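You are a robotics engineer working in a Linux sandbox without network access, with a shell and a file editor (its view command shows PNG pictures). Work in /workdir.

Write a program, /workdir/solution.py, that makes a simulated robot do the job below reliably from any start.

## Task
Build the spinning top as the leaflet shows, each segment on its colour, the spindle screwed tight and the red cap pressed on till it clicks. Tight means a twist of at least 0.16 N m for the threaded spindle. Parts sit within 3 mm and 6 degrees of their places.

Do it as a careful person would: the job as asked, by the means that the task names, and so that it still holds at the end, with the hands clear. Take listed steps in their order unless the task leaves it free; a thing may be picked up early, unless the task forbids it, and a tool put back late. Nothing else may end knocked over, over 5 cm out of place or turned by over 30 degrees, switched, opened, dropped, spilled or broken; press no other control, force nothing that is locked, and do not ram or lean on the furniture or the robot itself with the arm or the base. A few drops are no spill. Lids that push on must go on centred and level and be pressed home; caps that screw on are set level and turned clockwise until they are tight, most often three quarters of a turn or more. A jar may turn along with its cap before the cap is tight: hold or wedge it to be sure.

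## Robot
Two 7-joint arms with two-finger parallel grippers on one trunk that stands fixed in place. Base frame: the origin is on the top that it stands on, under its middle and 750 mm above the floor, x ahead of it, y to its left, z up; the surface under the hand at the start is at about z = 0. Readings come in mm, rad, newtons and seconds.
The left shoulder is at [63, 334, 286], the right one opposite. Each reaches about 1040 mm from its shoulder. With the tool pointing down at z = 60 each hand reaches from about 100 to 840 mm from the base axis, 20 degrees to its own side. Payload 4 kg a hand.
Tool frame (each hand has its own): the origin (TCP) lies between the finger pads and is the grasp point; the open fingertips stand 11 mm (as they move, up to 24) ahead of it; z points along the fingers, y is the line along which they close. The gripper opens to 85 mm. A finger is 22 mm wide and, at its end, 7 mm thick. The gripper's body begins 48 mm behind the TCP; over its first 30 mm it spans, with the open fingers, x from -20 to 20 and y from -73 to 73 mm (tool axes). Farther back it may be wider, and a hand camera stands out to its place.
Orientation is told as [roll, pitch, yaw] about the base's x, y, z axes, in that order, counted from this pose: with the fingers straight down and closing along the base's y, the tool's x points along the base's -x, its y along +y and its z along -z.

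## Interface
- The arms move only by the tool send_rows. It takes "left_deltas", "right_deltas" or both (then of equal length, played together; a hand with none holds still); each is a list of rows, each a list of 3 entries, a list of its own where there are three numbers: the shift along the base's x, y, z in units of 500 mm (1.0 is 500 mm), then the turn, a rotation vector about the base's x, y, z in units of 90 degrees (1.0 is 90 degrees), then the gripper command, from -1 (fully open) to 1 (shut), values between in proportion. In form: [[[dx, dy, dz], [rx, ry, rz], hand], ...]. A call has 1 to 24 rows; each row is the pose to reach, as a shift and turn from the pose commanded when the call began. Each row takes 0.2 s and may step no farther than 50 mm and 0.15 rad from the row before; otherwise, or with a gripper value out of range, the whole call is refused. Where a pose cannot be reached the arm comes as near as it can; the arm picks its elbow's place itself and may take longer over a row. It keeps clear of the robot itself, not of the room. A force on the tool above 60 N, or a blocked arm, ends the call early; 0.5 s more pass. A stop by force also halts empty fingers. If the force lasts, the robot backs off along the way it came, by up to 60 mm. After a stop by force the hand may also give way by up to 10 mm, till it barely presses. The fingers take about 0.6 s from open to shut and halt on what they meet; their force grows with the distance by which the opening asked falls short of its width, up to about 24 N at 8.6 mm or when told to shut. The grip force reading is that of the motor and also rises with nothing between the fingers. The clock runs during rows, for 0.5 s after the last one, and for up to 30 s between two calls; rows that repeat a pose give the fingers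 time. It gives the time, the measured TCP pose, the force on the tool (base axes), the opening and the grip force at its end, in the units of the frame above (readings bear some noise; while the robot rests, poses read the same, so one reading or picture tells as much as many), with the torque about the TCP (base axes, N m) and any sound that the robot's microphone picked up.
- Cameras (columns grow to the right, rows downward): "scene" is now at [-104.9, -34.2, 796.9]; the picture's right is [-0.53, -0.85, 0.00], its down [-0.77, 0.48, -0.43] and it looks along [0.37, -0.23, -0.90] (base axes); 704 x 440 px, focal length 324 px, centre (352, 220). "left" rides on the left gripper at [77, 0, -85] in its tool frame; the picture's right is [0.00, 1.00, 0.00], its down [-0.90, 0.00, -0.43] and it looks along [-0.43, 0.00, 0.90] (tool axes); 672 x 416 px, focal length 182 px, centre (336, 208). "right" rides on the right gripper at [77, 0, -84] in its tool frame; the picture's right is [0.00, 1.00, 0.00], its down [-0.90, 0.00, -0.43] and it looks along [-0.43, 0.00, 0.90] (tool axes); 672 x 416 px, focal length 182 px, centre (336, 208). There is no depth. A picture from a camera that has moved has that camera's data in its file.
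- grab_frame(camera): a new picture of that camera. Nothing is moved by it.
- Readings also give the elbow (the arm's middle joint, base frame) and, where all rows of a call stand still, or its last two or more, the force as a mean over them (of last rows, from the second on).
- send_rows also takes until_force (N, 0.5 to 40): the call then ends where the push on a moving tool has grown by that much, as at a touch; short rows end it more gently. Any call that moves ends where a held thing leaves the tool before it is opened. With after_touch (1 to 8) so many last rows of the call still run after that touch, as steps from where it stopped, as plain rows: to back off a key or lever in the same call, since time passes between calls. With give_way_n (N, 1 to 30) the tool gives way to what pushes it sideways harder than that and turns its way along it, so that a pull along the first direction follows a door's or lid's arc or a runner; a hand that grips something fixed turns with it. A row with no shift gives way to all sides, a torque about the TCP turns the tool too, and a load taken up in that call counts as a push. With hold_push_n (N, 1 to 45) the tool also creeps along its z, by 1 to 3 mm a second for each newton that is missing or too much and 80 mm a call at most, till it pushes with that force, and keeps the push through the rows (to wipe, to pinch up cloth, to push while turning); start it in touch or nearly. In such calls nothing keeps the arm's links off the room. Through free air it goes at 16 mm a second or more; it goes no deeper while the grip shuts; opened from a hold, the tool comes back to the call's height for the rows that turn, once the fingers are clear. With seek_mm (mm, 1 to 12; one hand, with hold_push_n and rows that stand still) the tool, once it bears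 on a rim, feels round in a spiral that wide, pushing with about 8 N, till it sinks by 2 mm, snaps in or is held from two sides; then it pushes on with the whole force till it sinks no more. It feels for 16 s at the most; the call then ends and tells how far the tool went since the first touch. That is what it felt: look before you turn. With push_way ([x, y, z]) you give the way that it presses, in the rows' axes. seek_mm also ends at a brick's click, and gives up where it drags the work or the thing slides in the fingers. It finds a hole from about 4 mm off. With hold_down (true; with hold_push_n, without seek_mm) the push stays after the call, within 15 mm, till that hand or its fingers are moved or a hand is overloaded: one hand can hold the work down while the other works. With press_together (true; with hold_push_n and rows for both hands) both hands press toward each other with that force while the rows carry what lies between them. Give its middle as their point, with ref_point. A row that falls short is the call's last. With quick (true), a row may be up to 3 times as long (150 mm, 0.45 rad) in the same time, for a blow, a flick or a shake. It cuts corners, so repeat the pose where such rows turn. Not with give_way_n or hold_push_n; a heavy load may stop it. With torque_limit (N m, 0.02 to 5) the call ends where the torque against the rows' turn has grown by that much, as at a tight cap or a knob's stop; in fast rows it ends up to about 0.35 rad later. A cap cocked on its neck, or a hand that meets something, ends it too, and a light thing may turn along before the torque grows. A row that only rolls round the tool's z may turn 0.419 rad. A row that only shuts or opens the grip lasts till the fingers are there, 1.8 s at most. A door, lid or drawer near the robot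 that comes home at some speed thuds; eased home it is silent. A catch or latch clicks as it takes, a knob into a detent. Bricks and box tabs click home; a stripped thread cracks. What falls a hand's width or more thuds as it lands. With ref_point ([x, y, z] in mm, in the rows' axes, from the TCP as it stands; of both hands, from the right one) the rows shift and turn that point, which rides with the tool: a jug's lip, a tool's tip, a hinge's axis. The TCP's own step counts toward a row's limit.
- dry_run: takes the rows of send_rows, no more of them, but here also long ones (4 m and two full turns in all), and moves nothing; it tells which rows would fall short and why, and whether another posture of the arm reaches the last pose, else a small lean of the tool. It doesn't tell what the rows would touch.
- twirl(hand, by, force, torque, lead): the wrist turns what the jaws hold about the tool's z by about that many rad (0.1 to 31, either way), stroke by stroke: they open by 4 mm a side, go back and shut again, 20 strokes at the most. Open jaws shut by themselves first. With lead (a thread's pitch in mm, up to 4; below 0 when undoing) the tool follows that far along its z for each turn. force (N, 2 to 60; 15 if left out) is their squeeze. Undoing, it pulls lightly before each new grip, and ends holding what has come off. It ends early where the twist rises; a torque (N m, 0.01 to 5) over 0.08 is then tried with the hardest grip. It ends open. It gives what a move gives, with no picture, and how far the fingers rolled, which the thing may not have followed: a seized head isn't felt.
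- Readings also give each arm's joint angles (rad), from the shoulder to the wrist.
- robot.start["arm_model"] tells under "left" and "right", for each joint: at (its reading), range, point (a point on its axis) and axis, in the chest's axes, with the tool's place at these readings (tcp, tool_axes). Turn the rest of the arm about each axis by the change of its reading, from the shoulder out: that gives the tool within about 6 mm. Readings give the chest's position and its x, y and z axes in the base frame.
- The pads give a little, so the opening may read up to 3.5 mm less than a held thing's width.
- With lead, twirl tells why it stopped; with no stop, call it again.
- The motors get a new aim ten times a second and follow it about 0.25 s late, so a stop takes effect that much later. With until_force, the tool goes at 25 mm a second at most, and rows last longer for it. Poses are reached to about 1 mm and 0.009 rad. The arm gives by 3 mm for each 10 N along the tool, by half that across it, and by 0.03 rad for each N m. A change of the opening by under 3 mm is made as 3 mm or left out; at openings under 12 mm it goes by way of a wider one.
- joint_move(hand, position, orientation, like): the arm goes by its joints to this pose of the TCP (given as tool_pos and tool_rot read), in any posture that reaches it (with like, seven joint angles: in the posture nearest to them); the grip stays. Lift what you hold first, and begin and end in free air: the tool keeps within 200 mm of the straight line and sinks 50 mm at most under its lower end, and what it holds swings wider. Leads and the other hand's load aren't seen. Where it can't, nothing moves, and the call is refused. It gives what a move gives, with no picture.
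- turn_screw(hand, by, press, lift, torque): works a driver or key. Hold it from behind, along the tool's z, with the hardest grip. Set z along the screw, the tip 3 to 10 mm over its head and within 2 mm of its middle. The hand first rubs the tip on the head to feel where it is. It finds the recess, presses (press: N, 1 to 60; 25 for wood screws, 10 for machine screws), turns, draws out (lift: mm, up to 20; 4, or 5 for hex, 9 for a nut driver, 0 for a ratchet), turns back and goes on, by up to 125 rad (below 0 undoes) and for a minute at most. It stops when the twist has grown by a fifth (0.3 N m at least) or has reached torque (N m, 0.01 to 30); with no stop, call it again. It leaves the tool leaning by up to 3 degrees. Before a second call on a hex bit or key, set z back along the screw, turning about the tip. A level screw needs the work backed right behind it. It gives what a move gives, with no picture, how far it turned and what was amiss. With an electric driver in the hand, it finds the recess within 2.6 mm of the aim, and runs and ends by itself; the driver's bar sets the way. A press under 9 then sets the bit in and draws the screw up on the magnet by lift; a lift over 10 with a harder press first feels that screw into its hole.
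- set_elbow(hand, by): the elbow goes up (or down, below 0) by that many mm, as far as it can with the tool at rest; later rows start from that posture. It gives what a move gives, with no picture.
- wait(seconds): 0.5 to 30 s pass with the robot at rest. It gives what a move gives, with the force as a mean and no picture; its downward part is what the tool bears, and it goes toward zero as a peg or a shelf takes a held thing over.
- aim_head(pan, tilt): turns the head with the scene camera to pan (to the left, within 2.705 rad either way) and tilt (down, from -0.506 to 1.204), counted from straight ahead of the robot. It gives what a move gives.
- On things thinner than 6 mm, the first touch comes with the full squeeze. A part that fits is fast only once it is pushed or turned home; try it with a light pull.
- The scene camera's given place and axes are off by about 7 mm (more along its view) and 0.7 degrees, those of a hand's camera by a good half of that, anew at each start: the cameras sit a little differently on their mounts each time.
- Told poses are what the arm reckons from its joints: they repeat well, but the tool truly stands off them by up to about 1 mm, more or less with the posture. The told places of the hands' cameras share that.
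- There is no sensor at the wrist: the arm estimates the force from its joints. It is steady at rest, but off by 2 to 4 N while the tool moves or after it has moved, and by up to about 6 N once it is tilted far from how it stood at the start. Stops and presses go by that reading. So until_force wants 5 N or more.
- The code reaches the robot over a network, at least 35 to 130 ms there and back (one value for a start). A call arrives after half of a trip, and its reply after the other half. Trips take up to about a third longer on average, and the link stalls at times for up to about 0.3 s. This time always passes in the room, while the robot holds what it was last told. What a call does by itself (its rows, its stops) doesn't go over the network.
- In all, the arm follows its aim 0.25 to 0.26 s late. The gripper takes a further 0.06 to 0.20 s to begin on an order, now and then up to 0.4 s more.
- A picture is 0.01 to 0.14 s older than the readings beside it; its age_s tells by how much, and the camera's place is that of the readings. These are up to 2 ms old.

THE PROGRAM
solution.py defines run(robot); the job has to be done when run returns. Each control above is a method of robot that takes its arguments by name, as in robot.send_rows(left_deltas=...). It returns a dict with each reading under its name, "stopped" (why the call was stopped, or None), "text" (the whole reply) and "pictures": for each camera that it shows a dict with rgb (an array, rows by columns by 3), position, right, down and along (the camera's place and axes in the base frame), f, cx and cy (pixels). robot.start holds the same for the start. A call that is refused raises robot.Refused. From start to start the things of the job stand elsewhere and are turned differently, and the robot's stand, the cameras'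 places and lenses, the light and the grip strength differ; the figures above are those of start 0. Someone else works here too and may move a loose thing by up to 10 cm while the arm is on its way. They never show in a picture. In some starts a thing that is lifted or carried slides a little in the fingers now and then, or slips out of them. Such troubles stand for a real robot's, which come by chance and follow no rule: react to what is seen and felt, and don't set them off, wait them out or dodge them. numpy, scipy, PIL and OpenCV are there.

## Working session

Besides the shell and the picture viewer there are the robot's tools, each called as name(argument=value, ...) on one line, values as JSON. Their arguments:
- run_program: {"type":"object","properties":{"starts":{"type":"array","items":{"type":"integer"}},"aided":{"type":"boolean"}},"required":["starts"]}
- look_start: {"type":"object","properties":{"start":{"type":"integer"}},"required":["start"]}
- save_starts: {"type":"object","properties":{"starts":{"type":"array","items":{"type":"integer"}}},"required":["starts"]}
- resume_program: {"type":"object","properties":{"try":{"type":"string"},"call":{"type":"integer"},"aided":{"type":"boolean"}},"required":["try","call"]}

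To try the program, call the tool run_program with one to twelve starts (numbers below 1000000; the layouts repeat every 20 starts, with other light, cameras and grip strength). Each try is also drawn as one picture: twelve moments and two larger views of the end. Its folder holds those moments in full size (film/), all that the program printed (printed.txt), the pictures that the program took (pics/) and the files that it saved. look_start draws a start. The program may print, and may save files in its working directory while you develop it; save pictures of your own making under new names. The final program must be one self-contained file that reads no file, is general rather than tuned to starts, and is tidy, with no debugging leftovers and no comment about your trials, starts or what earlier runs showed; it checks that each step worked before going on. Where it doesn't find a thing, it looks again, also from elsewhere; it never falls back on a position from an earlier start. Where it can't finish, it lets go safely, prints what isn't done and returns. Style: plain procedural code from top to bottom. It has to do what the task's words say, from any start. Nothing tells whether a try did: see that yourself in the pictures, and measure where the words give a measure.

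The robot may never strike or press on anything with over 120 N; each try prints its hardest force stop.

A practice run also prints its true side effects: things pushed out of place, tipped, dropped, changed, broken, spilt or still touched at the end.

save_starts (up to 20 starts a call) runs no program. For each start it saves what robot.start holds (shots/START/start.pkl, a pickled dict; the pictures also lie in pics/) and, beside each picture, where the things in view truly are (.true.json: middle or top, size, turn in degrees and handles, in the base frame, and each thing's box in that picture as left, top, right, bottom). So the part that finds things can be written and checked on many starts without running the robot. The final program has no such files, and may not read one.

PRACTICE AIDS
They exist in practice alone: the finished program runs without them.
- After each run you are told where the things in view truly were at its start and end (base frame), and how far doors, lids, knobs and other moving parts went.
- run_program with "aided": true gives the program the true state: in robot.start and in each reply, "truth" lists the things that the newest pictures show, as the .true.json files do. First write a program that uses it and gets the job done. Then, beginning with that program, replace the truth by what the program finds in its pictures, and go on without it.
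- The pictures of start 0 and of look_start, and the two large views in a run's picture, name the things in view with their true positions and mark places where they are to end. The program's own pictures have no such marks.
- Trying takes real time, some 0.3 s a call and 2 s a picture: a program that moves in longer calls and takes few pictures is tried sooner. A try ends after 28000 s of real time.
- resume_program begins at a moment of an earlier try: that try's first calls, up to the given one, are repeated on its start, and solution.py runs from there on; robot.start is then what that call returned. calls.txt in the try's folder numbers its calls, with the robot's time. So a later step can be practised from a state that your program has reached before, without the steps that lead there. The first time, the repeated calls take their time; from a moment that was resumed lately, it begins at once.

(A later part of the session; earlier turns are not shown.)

run_program(starts=[11,12,14,2])

```text
start 11: the program ran to its end; ended at 607 s after 338 calls; force stops 0; side effects: none; picture: runs/010_start11/film.png
truly, at the start (base frame, mm): ballast weight middle [389.0, -21.0, 13.0], turned 178.0 degrees; colour segment middle [203.0, 286.0, 10.0], turned -56.0 degrees; colour segment middle [211.0, 130.0, 10.0], turned -167.0 degrees; colour segment middle [306.0, 61.0, 10.0], turned 171.0 degrees; dome lid middle [48.0, -180.0, 18.0], turned 140.0 degrees; grip sleeve middle [309.0, -280.0, 19.0], turned -6.0 degrees; threaded spindle middle [372.0, -342.0, 10.0], turned -106.0 degrees; end cap middle [395.0, -121.0, 11.0], turned -117.0 degrees; leaflet middle [547.0, -87.0, 133.0], turned -86.0 degrees; spinning top body middle [293.0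, -90.0, 62.0], turned -90.0 degrees
truly, at the end (base frame, mm): ballast weight middle [292.0, -90.0, 68.0], turned -149.0 degrees; colour segment middle [293.0, -120.0, 74.0], turned -90.0 degrees; colour segment middle [319.0, -75.0, 74.0], turned 30.0 degrees; colour segment middle [268.0, -75.0, 74.0], turned 150.0 degrees; dome lid middle [293.0, -90.0, 86.0], turned 30.0 degrees; grip sleeve middle [293.0, -89.0, 139.0], turned 89.0 degrees; threaded spindle middle [293.0, -90.0, 137.0], turned 158.0 degrees; end cap middle [293.0, -90.0, 172.0], turned -34.0 degrees
short: row 22, 23, 24 (row 22: joint 7 at its end (1 is at the shoulder); short by 8.0 mm and 0.908 rad; another posture of the arm reaches the last pose) [345.6  400.1  380.    -2.91  -0.01] [ 309.44 -280.14   38.25    0.16    0.  ] [-0.25, -0.044, -0.003, 1.669, 0.0, 1.522, 0.017]
  dry left hand would fall short: row 21, 22, 23, 24 (row 21: joint 7 at its end (1 is at the shoulder); short by 7.0 mm and 0.925 rad; another posture of the arm reaches the last pose) [345.6  400.1  380.    -2.91  -0.01] [ 309.44 -280.14   38.25    0.16    0.  ] [-0.25, -0.044, -0.003, 1.669, 0.0, 1.522, 0.017]
  no travel left [345.6  400.1  380.    -2.91  -0.01] [ 309.44 -280.14  108.25    0.16    0.  ] (array([78.99, 47.56]), array([[-0.23, -0.05,  0.  ,  1.68,  0.  ,  1.52,  0.  ],
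       [ 1.19,  1.02,  0.  ,  0.83, -0.  ,  1.29,  1.79]]))
plan sleeve left 30 0 fit [309.44, -280.14, 38.25, 0.42, 0.0]
  measure sleeve [([308.62, -279.6, 0.0], 3, 0, 0.89), ([299.93, -285.03, 11.0], 27, 90, 0.37)] 539.3
  measure sleeve [([308.32, -279.85, 0.0], 3, 0, 0.84), ([333.73, -268.07, 11.0], -152, 90, 0.34)] 540.6
  gripped 21.8 20.2 [-0.42  0.45 -0.15 -0.    0.  ] [ 0.  -0.1  1. ]
  held [-1.13  0.62 38.3 ] [-179.8    0.1 -150.1] 1.0
  hold 21.8 [0.   0.05 0.01] [ 0.  0. -0.] 0.9 555.4
  hold 21.8 [-0.12  0.11  0.23] [ 0.  -0.4 -0.1] 0.86 555.4
  over [ 0.26  0.04 58.75] 557.8
  down [292.48 -89.37 119.6 ] [-2.3  0.5  5. ] False 562.6
  after [ 0.09  0.04 -1.05] 0.48
plan cap right 135 0 fit [394.34, -120.5, 27.02, 2.36, 0.0]
  measure cap [([393.88, -121.06, 0.0], 0, 0, 0.91), ([399.76, -114.8, 12.8], -119, 90, 0.56)] 577.8
  measure cap [([393.45, -121.11, 0.0], 6, 0, 0.77), ([387.44, -127.57, 12.8], 32, 90, 0.44)] 579.1
  gripped 25.9 20.4 [ 0.45 -0.39 -0.02 -6.29  0.  ] [-0.4  0.1  0.4]
  held [ 1.08  0.19 27.23] [180.   -0.1 -45.2] 0.84
  hold 25.9 [ 0.    0.04 -0.1 ] [0. 0. 0.] 0.75 587.8
  hold 25.9 [-0.06  0.06 -0.1 ] [ 0.  -0.8  0.1] 0.78 587.8
  over [-0.08  0.41 19.95] 588.6
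  down [292.75 -89.24 161.87] [1.3 0.  2.5] False 590.4
  press 15.0 [293.41 -89.56 157.57] [ 0.1 -2.  13.4] [('stopped', None), ('clock', 593.0), ('head pan, tilt', [0.002, 1.199]), ('heard', 'snap')]
  press 25.0 [293.85 -88.53 135.08] [ 1.9 -2.1 14.9] [('stopped', None), ('clock', 595.6), ('head pan, tilt', [0.002, 1.199])]
  press 35.0 [294.32 -88.15 115.98] [-1.5 -5.  34.1] [('stopped', None), ('clock', 598.1), ('head pan, tilt', [0.002, 1.199])]
  after [-0.01 -0.08  3.04] 0.72
left to do: []

start 12: the program ran to its end; ended at 358 s after 262 calls; force stops 0; side effects: none; picture: runs/010_start12/film.png
truly, at the start (base frame, mm): ballast weight middle [371.0, 122.0, 13.0], turned 5.0 degrees; colour segment middle [382.0, 285.0, 10.0], turned 71.0 degrees; colour segment middle [377.0, 429.0, 10.0], turned 58.0 degrees; colour segment middle [193.0, 297.0, 10.0], turned 15.0 degrees; dome lid middle [287.0, -141.0, 18.0], turned -93.0 degrees; grip sleeve middle [200.0, -281.0, 19.0], turned -117.0 degrees; threaded spindle middle [368.0, -357.0, 10.0], turned 134.0 degrees; end cap middle [288.0, -258.0, 11.0], turned 106.0 degrees; spinning top body middle [293.0, 10.0, 62.0], turned -90.0 degrees; leaflet middle [576.0, -9.0, 133.0], turned -101.0 degrees
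truly, at the end (base frame, mm): ballast weight middle [292.0, 10.0, 68.0], turned -127.0 degrees; colour segment middle [293.0, -20.0, 74.0], turned -90.0 degrees; colour segment middle [319.0, 24.0, 74.0], turned 31.0 degrees; colour segment middle [266.0, 25.0, 74.0], turned 150.0 degrees; dome lid middle [287.0, -141.0, 18.0], turned -93.0 degrees; grip sleeve middle [200.0, -281.0, 19.0], turned -117.0 degrees; threaded spindle middle [368.0, -357.0, 10.0], turned 134.0 degrees; end cap middle [288.0, -258.0, 11.0], turned 106.0 degrees; wafer cone middle [387.0, -732.0, 49.0], turned -90.0 degrees; wafer rim middle [277.0, -715.0, 9.0], turned -98.0 degrees; wafer cone middle [387.0, -800.0, 49.0], turned -90.0 degrees
.047, 0.103, 1.672, 0.005, 1.52, 0.002]
  no travel left [297.6  503.4  379.5   -2.52  -0.  ] [ 286.06 -141.31  117.11    0.51    0.  ] (array([63.98, 58.51]), array([[-0.63, -0.06,  0.  ,  1.68, -0.  ,  1.52, -0.  ],
       [ 1.13,  0.69,  0.  ,  1.5 , -0.  ,  0.95,  1.5 ]]))
plan lid left 60 0 fit [286.06, -141.31, 47.11, 1.55, 0.0]
  measure lid [([286.65, -141.1, 0.0], 28, 0, 0.93)] 328.8
  measure lid [] 330.9
SETBACK the lid is not where it was seen 330.9
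  dry left hand would fall short: row 21, 22, 23, 24 (row 21: the arm would meet the robot's body; short by 7.0 mm and 0.838 rad; another posture of the arm reaches the last pose) [297.9  504.   379.9   -2.51  -0.  ] [ 286.06 -141.31   47.11    0.51    0.  ] [-0.569, -0.045, 0.058, 1.669, 0.007, 1.52, 0.0]
  dry left hand would fall short: row 21, 22, 23, 24 (row 21: joint 6, 7 at its end (1 is at the shoulder); short by 8.0 mm and 0.785 rad; another posture of the arm reaches the last pose) [297.9  504.   379.9   -2.51  -0.  ] [ 286.06 -141.31   47.11    0.51    0.  ] [-0.569, -0.045, 0.058, 1.669, 0.007, 1.52, 0.0]
  dry left hand would fall short: row 22, 23, 24 (row 22: joint 7 at its end (1 is at the shoulder); short by 6.0 mm and 0.803 rad; another posture of the arm reaches the last pose) [297.9  504.   379.9   -2.51  -0.  ] [ 286.06 -141.31   47.11    0.51    0.  ] [-0.569, -0.045, 0.058, 1.669, 0.007, 1.52, 0.0]
  dry left hand would fall short: row 21, 22, 23, 24 (row 21: the arm would meet the robot's body; short by 7.0 mm and 0.838 rad; another posture of the arm reaches the last pose) [297.9  504.   379.9   -2.51  -0.  ] [ 286.06 -141.31   47.11    0.51    0.  ] [-0.569, -0.045, 0.058, 1.669, 0.007, 1.52, 0.0]
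  dry left hand would fall short: row 21, 22, 23, 24 (row 21: joint 6, 7 at its end (1 is at the shoulder); short by 8.0 mm and 0.785 rad; another posture of the arm reaches the last pose) [297.9  504.   379.9   -2.51  -0.  ] [ 286.06 -141.31   47.11    0.51    0.  ] [-0.569, -0.045, 0.058, 1.669, 0.007, 1.52, 0.0]
  no travel left [297.9  504.   379.9   -2.51  -0.  ] [ 286.06 -141.31  117.11    0.51    0.  ] (array([63.32, 58.51]), array([[-0.63, -0.05,  0.  ,  1.68, -0.  ,  1.52, -0.  ],
       [ 1.13,  0.69,  0.  ,  1.5 , -0.  ,  0.95,  1.5 ]]))
plan lid left 60 0 fit [286.06, -141.31, 47.11, 1.56, 0.0]
  measure lid [([286.63, -141.05, 0.0], 27, 0, 1.0)] 348.2
  measure lid [] 349.6
SETBACK the lid is not where it was seen 349.6
left to do: ['lid', 'spindle', 'sleeve', 'cap']

start 14: the program ran to its end; ended at 307 s after 214 calls; force stops 0; side effects: none; picture: runs/010_start14/film.png
truly, at the start (base frame, mm): ballast weight middle [315.0, 250.0, 13.0], turned -173.0 degrees; colour segment middle [190.0, 302.0, 10.0], turned 157.0 degrees; colour segment middle [343.0, 453.0, 10.0], turned 35.0 degrees; colour segment middle [388.0, 136.0, 10.0], turned 10.0 degrees; dome lid middle [312.0, -82.0, 18.0], turned -42.0 degrees; grip sleeve middle [188.0, 156.0, 19.0], turned 143.0 degrees; threaded spindle middle [180.0, -176.0, 10.0], turned 131.0 degrees; end cap middle [491.0, -169.0, 11.0], turned 142.0 degrees; spinning top body middle [293.0, 110.0, 62.0], turned -90.0 degrees; leaflet middle [565.0, 154.0, 133.0], turned -95.0 degrees
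truly, at the end (base frame, mm): ballast weight middle [293.0, 111.0, 68.0], turned -146.0 degrees; colour segment middle [293.0, 81.0, 74.0], turned -90.0 degrees; colour segment middle [319.0, 125.0, 74.0], turned 30.0 degrees; colour segment middle [267.0, 126.0, 74.0], turned 150.0 degrees; dome lid middle [312.0, -82.0, 18.0], turned -42.0 degrees; grip sleeve middle [188.0, 156.0, 19.0], turned 143.0 degrees; threaded spindle middle [180.0, -176.0, 10.0], turned 131.0 degrees; end cap middle [491.0, -169.0, 11.0], turned 142.0 degrees; wafer cone middle [387.0, -632.0, 49.0], turned -90.0 degrees; wafer rim middle [277.0, -615.0, 9.0], turned -98.0 degrees; wafer cone middle [387.0, -700.0, 49.0], turned -90.0 degrees; wooden cone stand middle [387.0, -700.0, 33.0], turned -90.0 degrees; wafer cone middle [387.0, -768.0, 49.0], turned -90.0 degrees
d fall short: row 22, 23, 24 (row 22: joint 6, 7 at its end (1 is at the shoulder); short by 8.0 mm and 2.042 rad; another posture of the arm reaches the last pose) [270.5  124.   168.7   -0.52   0.  ] [ 270.1  -537.    380.     -3.92    0.  ] [0.522, 0.925, -1.23, 1.499, 0.88, 1.346, 0.794]
  dry right hand would fall short: row 22, 23, 24 (row 22: joint 6, 7 at its end (1 is at the shoulder); short by 8.0 mm and 2.007 rad; another posture of the arm reaches the last pose) [270.5  124.   168.7   -0.52   0.  ] [ 270.1  -537.    380.     -3.92    0.  ] [0.522, 0.925, -1.23, 1.499, 0.88, 1.346, 0.794]
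  dry right hand would fall short: row 22, 23, 24 (row 22: joint 6, 7 at its end (1 is at the shoulder); short by 9.0 mm and 1.92 rad; another posture of the arm reaches the last pose) [270.5  124.   168.7   -0.52   0.  ] [ 270.1  -537.    380.     -3.92    0.  ] [0.522, 0.925, -1.23, 1.499, 0.88, 1.346, 0.794]
  dry right hand would fall short: row 22, 23, 24 (row 22: joint 6, 7 at its end (1 is at the shoulder); short by 8.0 mm and 2.042 rad; another posture of the arm reaches the last pose) [270.5  124.   168.7   -0.52   0.  ] [ 270.1  -537.    380.     -3.92    0.  ] [0.522, 0.925, -1.23, 1.499, 0.88, 1.346, 0.794]
  no travel right [270.5  124.   168.7   -0.52   0.  ] [ 270.1  -537.    380.      2.37    0.  ] (array([ 29.19, 136.08]), array([[ 1.14,  0.58,  0.  ,  1.52, -0.  ,  1.04,  1.47],
       [-0.78, -0.06,  0.  ,  1.68,  0.  ,  1.52,  0.  ]]))
plan lid right 120 0 fit [311.95, -86.44, 47.11, 2.39, 0.0]
  measure lid [([312.95, -81.72, 0.0], 19, 0, 1.0)] 236.4
  measure lid [] 237.8
SETBACK the lid is not where it was seen 237.8
plan lid right 120 0 fit [311.95, -86.44, 47.11, 2.39, 0.0]
  measure lid [([312.98, -81.9, 0.0], 19, 0, 0.97), ([322.08, 15.69, 0.0], 30, 0, 0.0)] 251.7
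  measure lid [] 253.1
SETBACK the lid is not where it was seen 253.1
plan lid right 120 0 fit [311.95, -86.44, 47.11, 2.39, 0.0]
  measure lid [([312.79, -81.88, 0.0], 18, 0, 1.0)] 267.1
  measure lid [] 268.4
SETBACK the lid is not where it was seen 268.4
plan lid right 120 0 fit [311.95, -86.44, 47.11, 2.39, 0.0]
  measure lid [([313.13, -81.78, 0.0], 18, 0, 0.97)] 282.6
  measure lid [] 284.0
SETBACK the lid is not where it was seen 284.0
plan lid right 120 0 fit [311.95, -86.44, 47.11, 2.39, 0.0]
  measure lid [([312.66, -81.86, 0.0], 17, 0, 1.0)] 298.0
  measure lid [] 299.4
SETBACK the lid is not where it was seen 299.4
left to do: ['lid', 'spindle', 'sleeve', 'cap']

start 2: the program ran to its end; ended at 434 s after 278 calls; force stops 0; side effects: none; picture: runs/010_start2/film.png
truly, at the start (base frame, mm): ballast weight middle [387.0, 185.0, 13.0], turned -157.0 degrees; colour segment middle [422.0, 286.0, 10.0], turned 49.0 degrees; colour segment middle [185.0, 346.0, 10.0], turned -138.0 degrees; colour segment middle [62.0, 122.0, 10.0], turned -140.0 degrees; dome lid middle [338.0, -146.0, 18.0], turned -53.0 degrees; grip sleeve middle [284.0, 114.0, 19.0], turned 17.0 degrees; threaded spindle middle [106.0, -106.0, 10.0], turned 26.0 degrees; end cap middle [366.0, -344.0, 11.0], turned 107.0 degrees; spinning top body middle [293.0, 10.0, 62.0], turned -90.0 degrees; leaflet middle [537.0, -25.0, 133.0], turned -90.0 degrees
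truly, at the end (base frame, mm): ballast weight middle [293.0, 9.0, 68.0], turned -50.0 degrees; colour segment middle [293.0, -20.0, 74.0], turned -90.0 degrees; colour segment middle [319.0, 24.0, 74.0], turned 30.0 degrees; colour segment middle [267.0, 26.0, 74.0], turned 150.0 degrees; dome lid middle [293.0, 10.0, 86.0], turned 90.0 degrees; grip sleeve middle [284.0, 114.0, 19.0], turned 17.0 degrees; threaded spindle middle [106.0, -106.0, 10.0], turned 26.0 degrees; end cap middle [366.0, -344.0, 11.0], turned 107.0 degrees; wafer cone middle [387.0, -732.0, 49.0], turned -90.0 degrees; wafer rim middle [277.0, -715.0, 9.0], turned -98.0 degrees; wafer cone middle [387.0, -800.0, 49.0], turned -90.0 degrees
.9), ('head pan, tilt', [-0.002, 1.199])]
  down [315.02  19.58  63.88] [-1.1  0.   1.5] True 244.9
  after [-0.13 -0.07  1.56] 0.79
plan blue right 0 0 fit [67.16, 120.04, 34.0, -2.38, 0.0]
  measure blue [([64.53, 125.79, 0.0], -140, 0, 1.0)] 265.7
  measure blue [([64.2, 125.55, 0.0], -140, 0, 1.0)] 267.5
  gripped 12.1 40.4 [ 0.5   0.25  0.2   0.   -0.  ] [-0.6  0.6  0.3]
  held [-0.13  1.34 34.44] [179.8  -0.1 179.7] 0.94
  hold 12.1 [0.   0.04 0.11] [0.  0.  0.3] 0.93 277.6
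  hold 12.1 [-0.03  0.07  0.19] [0.  0.4 0.4] 0.93 277.6
  body shift [0.34 0.51] -0.22 0.99 [-1.511, -0.572, -2.176, 1.826, -0.55, 1.033, -0.979]
  over [ 0.7  -0.09 20.26] 280.3
  down [270.44  23.24  63.76] [ 1.1 -2.8  3.7] False 282.5
  after [0.07 0.18 4.29] 0.69
plan lid right 60 0 fit [340.33, -145.7, 47.11, 1.24, 0.0]
  measure lid [([336.44, -144.72, 0.0], 7, 0, 0.98), ([301.33, -88.7, 0.0], -29, 0, 0.0)] 303.7
  measure lid [([336.48, -145.04, 0.0], 5, 0, 0.56)] 305.2
  gripped 25.2 41.1 [-0.18 -0.36  0.19 -0.   -0.  ] [ 0.5 -0.2  0.8]
  held [ 1.19  1.37 47.37] [ 180.     0.  -120.7] 0.35
  hold 25.2 [ 0.    0.08 -1.49] [ 0.  0. -0.] 0.91 317.7
  hold 25.2 [-0.34  0.11  0.09] [ 0.   1.5 -0.5] 0.91 317.7
  over [ 0.54 -0.86 55.94] 320.2
  down [293.63  10.    71.34] [ 1.7 -1.2 -1.5] True 324.9
  down [293.63  10.    68.34] [ 3.5 -2.   3.1] False 325.9
  after [-0.09  0.11  0.54] 0.82
plan spindle left 180 -30 stand [121.6, -108.79, 28.71, 3.14, -0.52]
  measure spindle [([73.67, -106.52, 15.64], 2, 100, 0.88)] 345.7
  measure spindle [] 347.1
SETBACK the spindle is not where it was seen 347.1
plan spindle left 180 -30 stand [121.64, -108.58, 28.71, 3.14, -0.52]
  measure spindle [([73.98, -106.2, 15.64], 1, 100, 0.89)] 365.5
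  measure spindle [] 366.9
SETBACK the spindle is not where it was seen 366.9
plan spindle left 180 -30 stand [121.19, -108.4, 28.71, 3.14, -0.52]
  measure spindle [([73.91, -106.35, 15.64], 1, 100, 0.88)] 385.1
  measure spindle [] 386.5
SETBACK the spindle is not where it was seen 386.5
plan spindle left 180 -30 stand [121.64, -108.58, 28.71, 3.14, -0.52]
  measure spindle [([73.78, -106.24, 15.64], 1, 100, 0.85)] 404.6
  measure spindle [] 406.0
SETBACK the spindle is not where it was seen 406.0
plan spindle left 180 -30 stand [121.64, -108.58, 28.71, 3.14, -0.52]
  measure spindle [([73.66, -106.32, 15.64], 2, 100, 0.83)] 424.2
  measure spindle [] 425.6
SETBACK the spindle is not where it was seen 425.6
left to do: ['spindle', 'sleeve', 'cap']
```

```bash
cd /workdir && ls && ls runs && wc -l src/* && cat dev/build.sh && cat src/a_geometry.py
```

```text
dev
pics
runs
shots
solution.py
src
start0
tmp
002_start2
003_start2
004_start2
005_start2
006_start2
007_start18
008_start18
009_start11
009_start18
010_start11
010_start12
010_start14
010_start2
  168 src/a_geometry.py
  419 src/b_vision.py
  345 src/c_plan.py
  137 src/d_motion.py
  394 src/e_job.py
 1463 total
#!/bin/bash
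# dev/build.sh [final]
cd /workdir
for f in a_geometry b_vision c_plan d_motion e_job; do cat src/$f.py; [ $f != e_job ] && echo; done > tmp/all.py
if [ "$1" = final ]; then grep -v '# DEV$' tmp/all.py | cat -s | python3 -c "
import sys,re
s=sys.stdin.read()
s=re.sub(r'\n\n(def |class |# ---)',r'\n\n\n\1',s); s=re.sub(r'(# ---[^\n]*\n(?:#[^\n]*\n)*)\n\n',r'\1\n',s)
sys.stdout.write(s)" > solution.py; else cp tmp/all.py solution.py; fi
python3 -c "import ast;ast.parse(open('/workdir/solution.py').read())" && wc -l solution.py
"""Builds the spinning top: ballast, three segments, lid, spindle, sleeve, cap.

Lengths are in mm, angles in rad. A frame is a 4 x 4 matrix in the base frame.
A part's own frame has its origin in the middle of its underside (under the
knob for a segment) and z along its axis.
"""
import cv2
import numpy as np
from scipy.spatial.transform import Rotation

PI = np.pi
HANDS = ("left", "right")
SIDE = {"left": 1.0, "right": -1.0}
FINGERS_DOWN = np.diag([-1.0, 1.0, -1.0])
UP = np.array([0.0, 0.0, 1.0])

SEGMENTS = ("red", "yellow", "blue")
ORDER = ("ballast",) + SEGMENTS + ("lid", "spindle", "sleeve", "cap")

# The body: its colour patches, counted anticlockwise from the red one, and its rim.
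FLOOR_Z, RIM_Z, RIM_RADIUS, POST_Z = 64.3, 74.3, 51.85, 116.0
PATCH = np.array([[45.7, 0], [30.9, 21.65], [22.5, 16.9], [30.4, 0], [22.5, -16.9], [30.9, -21.65]])
SEGMENT_SEAT = 25.8
LEAFLET_WIDTH, LEAFLET_DEPTH, LEAFLET_HEIGHT = 420.0, 193.0, 265.0

# What the program knows: the robot, its last reading and all that it has seen.
job = {}


# ---------------------------------------------------------------- geometry

def wrap(angle):
    return (angle + PI) % (2 * PI) - PI


def turn_z(angle):
    c, s = np.cos(angle), np.sin(angle)
    return np.array([[c, -s, 0], [s, c, 0], [0, 0, 1.0]])


def turn_y(angle):
    c, s = np.cos(angle), np.sin(angle)
    return np.array([[c, 0, s], [0, 1.0, 0], [-s, 0, c]])


def turn_by(vector):
    return cv2.Rodrigues(np.asarray(vector, float))[0]


def frame(position=(0, 0, 0), axes=np.eye(3)):
    result = np.eye(4)
    result[:3, :3], result[:3, 3] = axes, position
    return result


def apply(transform, points):
    return np.asarray(points, float) @ transform[:3, :3].T + transform[:3, 3]


def nudge(transform, change):
    """Shifts a frame by change[:3] and turns it about its origin by change[3:]."""
    return frame(transform[:3, 3] + change[:3], turn_by(change[3:6]) @ transform[:3, :3])


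def bearing(vector):
    return np.arctan2(vector[1], vector[0])


def lean_of(transform):
    """Angle between a frame's z and the vertical."""
    return np.arccos(np.clip(transform[2, 2], -1, 1))


def ring(radius, z, corners=36):
    angle = np.arange(corners) * 2 * PI / corners
    return np.stack([radius * np.cos(angle), radius * np.sin(angle), np.full(corners, float(z))], 1)


def lathe(*profile, corners=36):
    return np.vstack([ring(radius, z, corners) for radius, z in profile])


def prism(outline, bottom, top):
    return np.vstack([np.c_[outline, np.full(len(outline), float(z))] for z in (bottom, top)])


def box(xs, ys, zs):
    return np.array([[x, y, z] for x in xs for y in ys for z in zs], float)


def distance_to_line(points, a, b):
    along = np.clip((points - a) @ (b - a) / max((b - a) @ (b - a), 1e-9), 0, 1)
    return np.linalg.norm(points - a - along[..., None] * (b - a), axis=-1)


# Each part as a list of convex pieces.
SEGMENT_OUTLINE = np.array([[23.85, 0], [0, 41.2], [-14.55, 16], [-14.55, -16], [0, -41.2]])
SHAPE = {colour: [prism(SEGMENT_OUTLINE, 1, 7.5), lathe((6, 7.5), (6, 20))] for colour in SEGMENTS}
SHAPE["ballast"] = [lathe((21, 0), (21.9, 1), (21.9, 5), (21, 6)), lathe((9, 6), (9, 25), (8.2, 26))]
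SHAPE["lid"] = [lathe((57, 0), (57, 20), corners=6), lathe((14.2, 20), (14.2, 36), corners=6)]
SHAPE["spindle"] = [lathe((13.1, 0), (13.1, 15.5)), lathe((4.6, 15.5), (4.6, 64), (2.8, 66))]
SHAPE["sleeve"] = [lathe((10.3, 0), (11, 0.7), (11, 37.3), (10.3, 38))]
SHAPE["cap"] = [lathe((12, 0), (12.8, 1), (12.8, 13.7), (5.3, 20.8))]
COLOUR = dict({colour: colour for colour in SEGMENTS},
              ballast="grey", lid="white", spindle="green", sleeve="orange", cap="red")

# The leans at which each part can rest on the table.
RESTS = {name: (0.0,) for name in ORDER}
RESTS.update(spindle=(np.radians(100), 0.0), sleeve=(0.0, PI / 2), cap=(0.0, PI / 2))


def resting(name, x, y, yaw, lean):
    """The frame of a part that rests on the table with its origin over x, y."""
    axes = turn_z(yaw) @ turn_y(lean)
    lowest = (np.vstack(SHAPE[name]) @ axes[2]).min() if lean else 0.0
    return frame((x, y, -lowest), axes)


def middle_of(name, place):
    return apply(place, (0, 0, np.vstack(SHAPE[name])[:, 2].max() / 2))


def fingertip(opening):
    """How far the fingertips stand ahead of the tool's origin."""
    return np.sqrt(57.5 ** 2 - (opening / 2 - 5.6) ** 2) - 33.0


def tool_frame(hand):
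    reading = job["reading"]
    axes = Rotation.from_euler("xyz", reading[hand + "_tool_rot"]).as_matrix() @ FINGERS_DOWN
    return frame(reading[hand + "_tool_pos"], axes)


def arm_points(hand):
    """A point on each joint's axis, as the arm stands now."""
    model, reading = job["arm model"][hand], job["reading"]
    link, points = frame(reading["chest position"], np.array(reading["chest axes"]).T), []
    for point, axis, at, angle in zip(model["point"], model["axis"], model["at"],
                                      reading[hand + "_joint angles"]):
        points.append(apply(link, point))
        turn = turn_by(np.array(axis) * (angle - at))
        link = link @ frame(point - turn @ point, turn)
    return np.array(points)


def arm_capsules(hand):
    """The arm's base, links and hand as (end, end, radius)."""
    joints, tool = arm_points(hand), tool_frame(hand)
    return [(joints[0] * (1, 1, 0), joints[0], 50), (joints[0], joints[1], 62), (joints[1], joints[3], 68),
            (joints[3], joints[5], 60), (joints[5], apply(tool, (0, 0, -80)), 58),
            (apply(tool, (0, -50, -50)), apply(tool, (0, 50, -50)), 45),
            (apply(tool, (70, 0, -95)), apply(tool, (50, 0, -175)), 45)]


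MAST = [(np.array([0.0, 0, 0]), np.array([0.0, 0, 35]), 52), (np.array([38.0, 0, 75]), np.array([-40.0, 0, 90]), 38),
        (np.array([-15.0, 0, 90]), np.array([-100.0, 0, 600]), 32)]


def leaflet_corners(place):
    """Foot, foot, top, top of the leaflet's face; place is x, y and yaw of its middle."""
    x, y = LEAFLET_DEPTH / 2, LEAFLET_WIDTH / 2
    corners = [[-x, -y, 0], [-x, y, 0], [x, y, LEAFLET_HEIGHT], [x, -y, LEAFLET_HEIGHT]]
    return apply(frame((place[0], place[1], 0), turn_z(place[2])), corners)


def patch_points(index):
    return np.c_[PATCH, np.full(len(PATCH), FLOOR_Z)] @ turn_z(index * 2 * PI / 3).T
```

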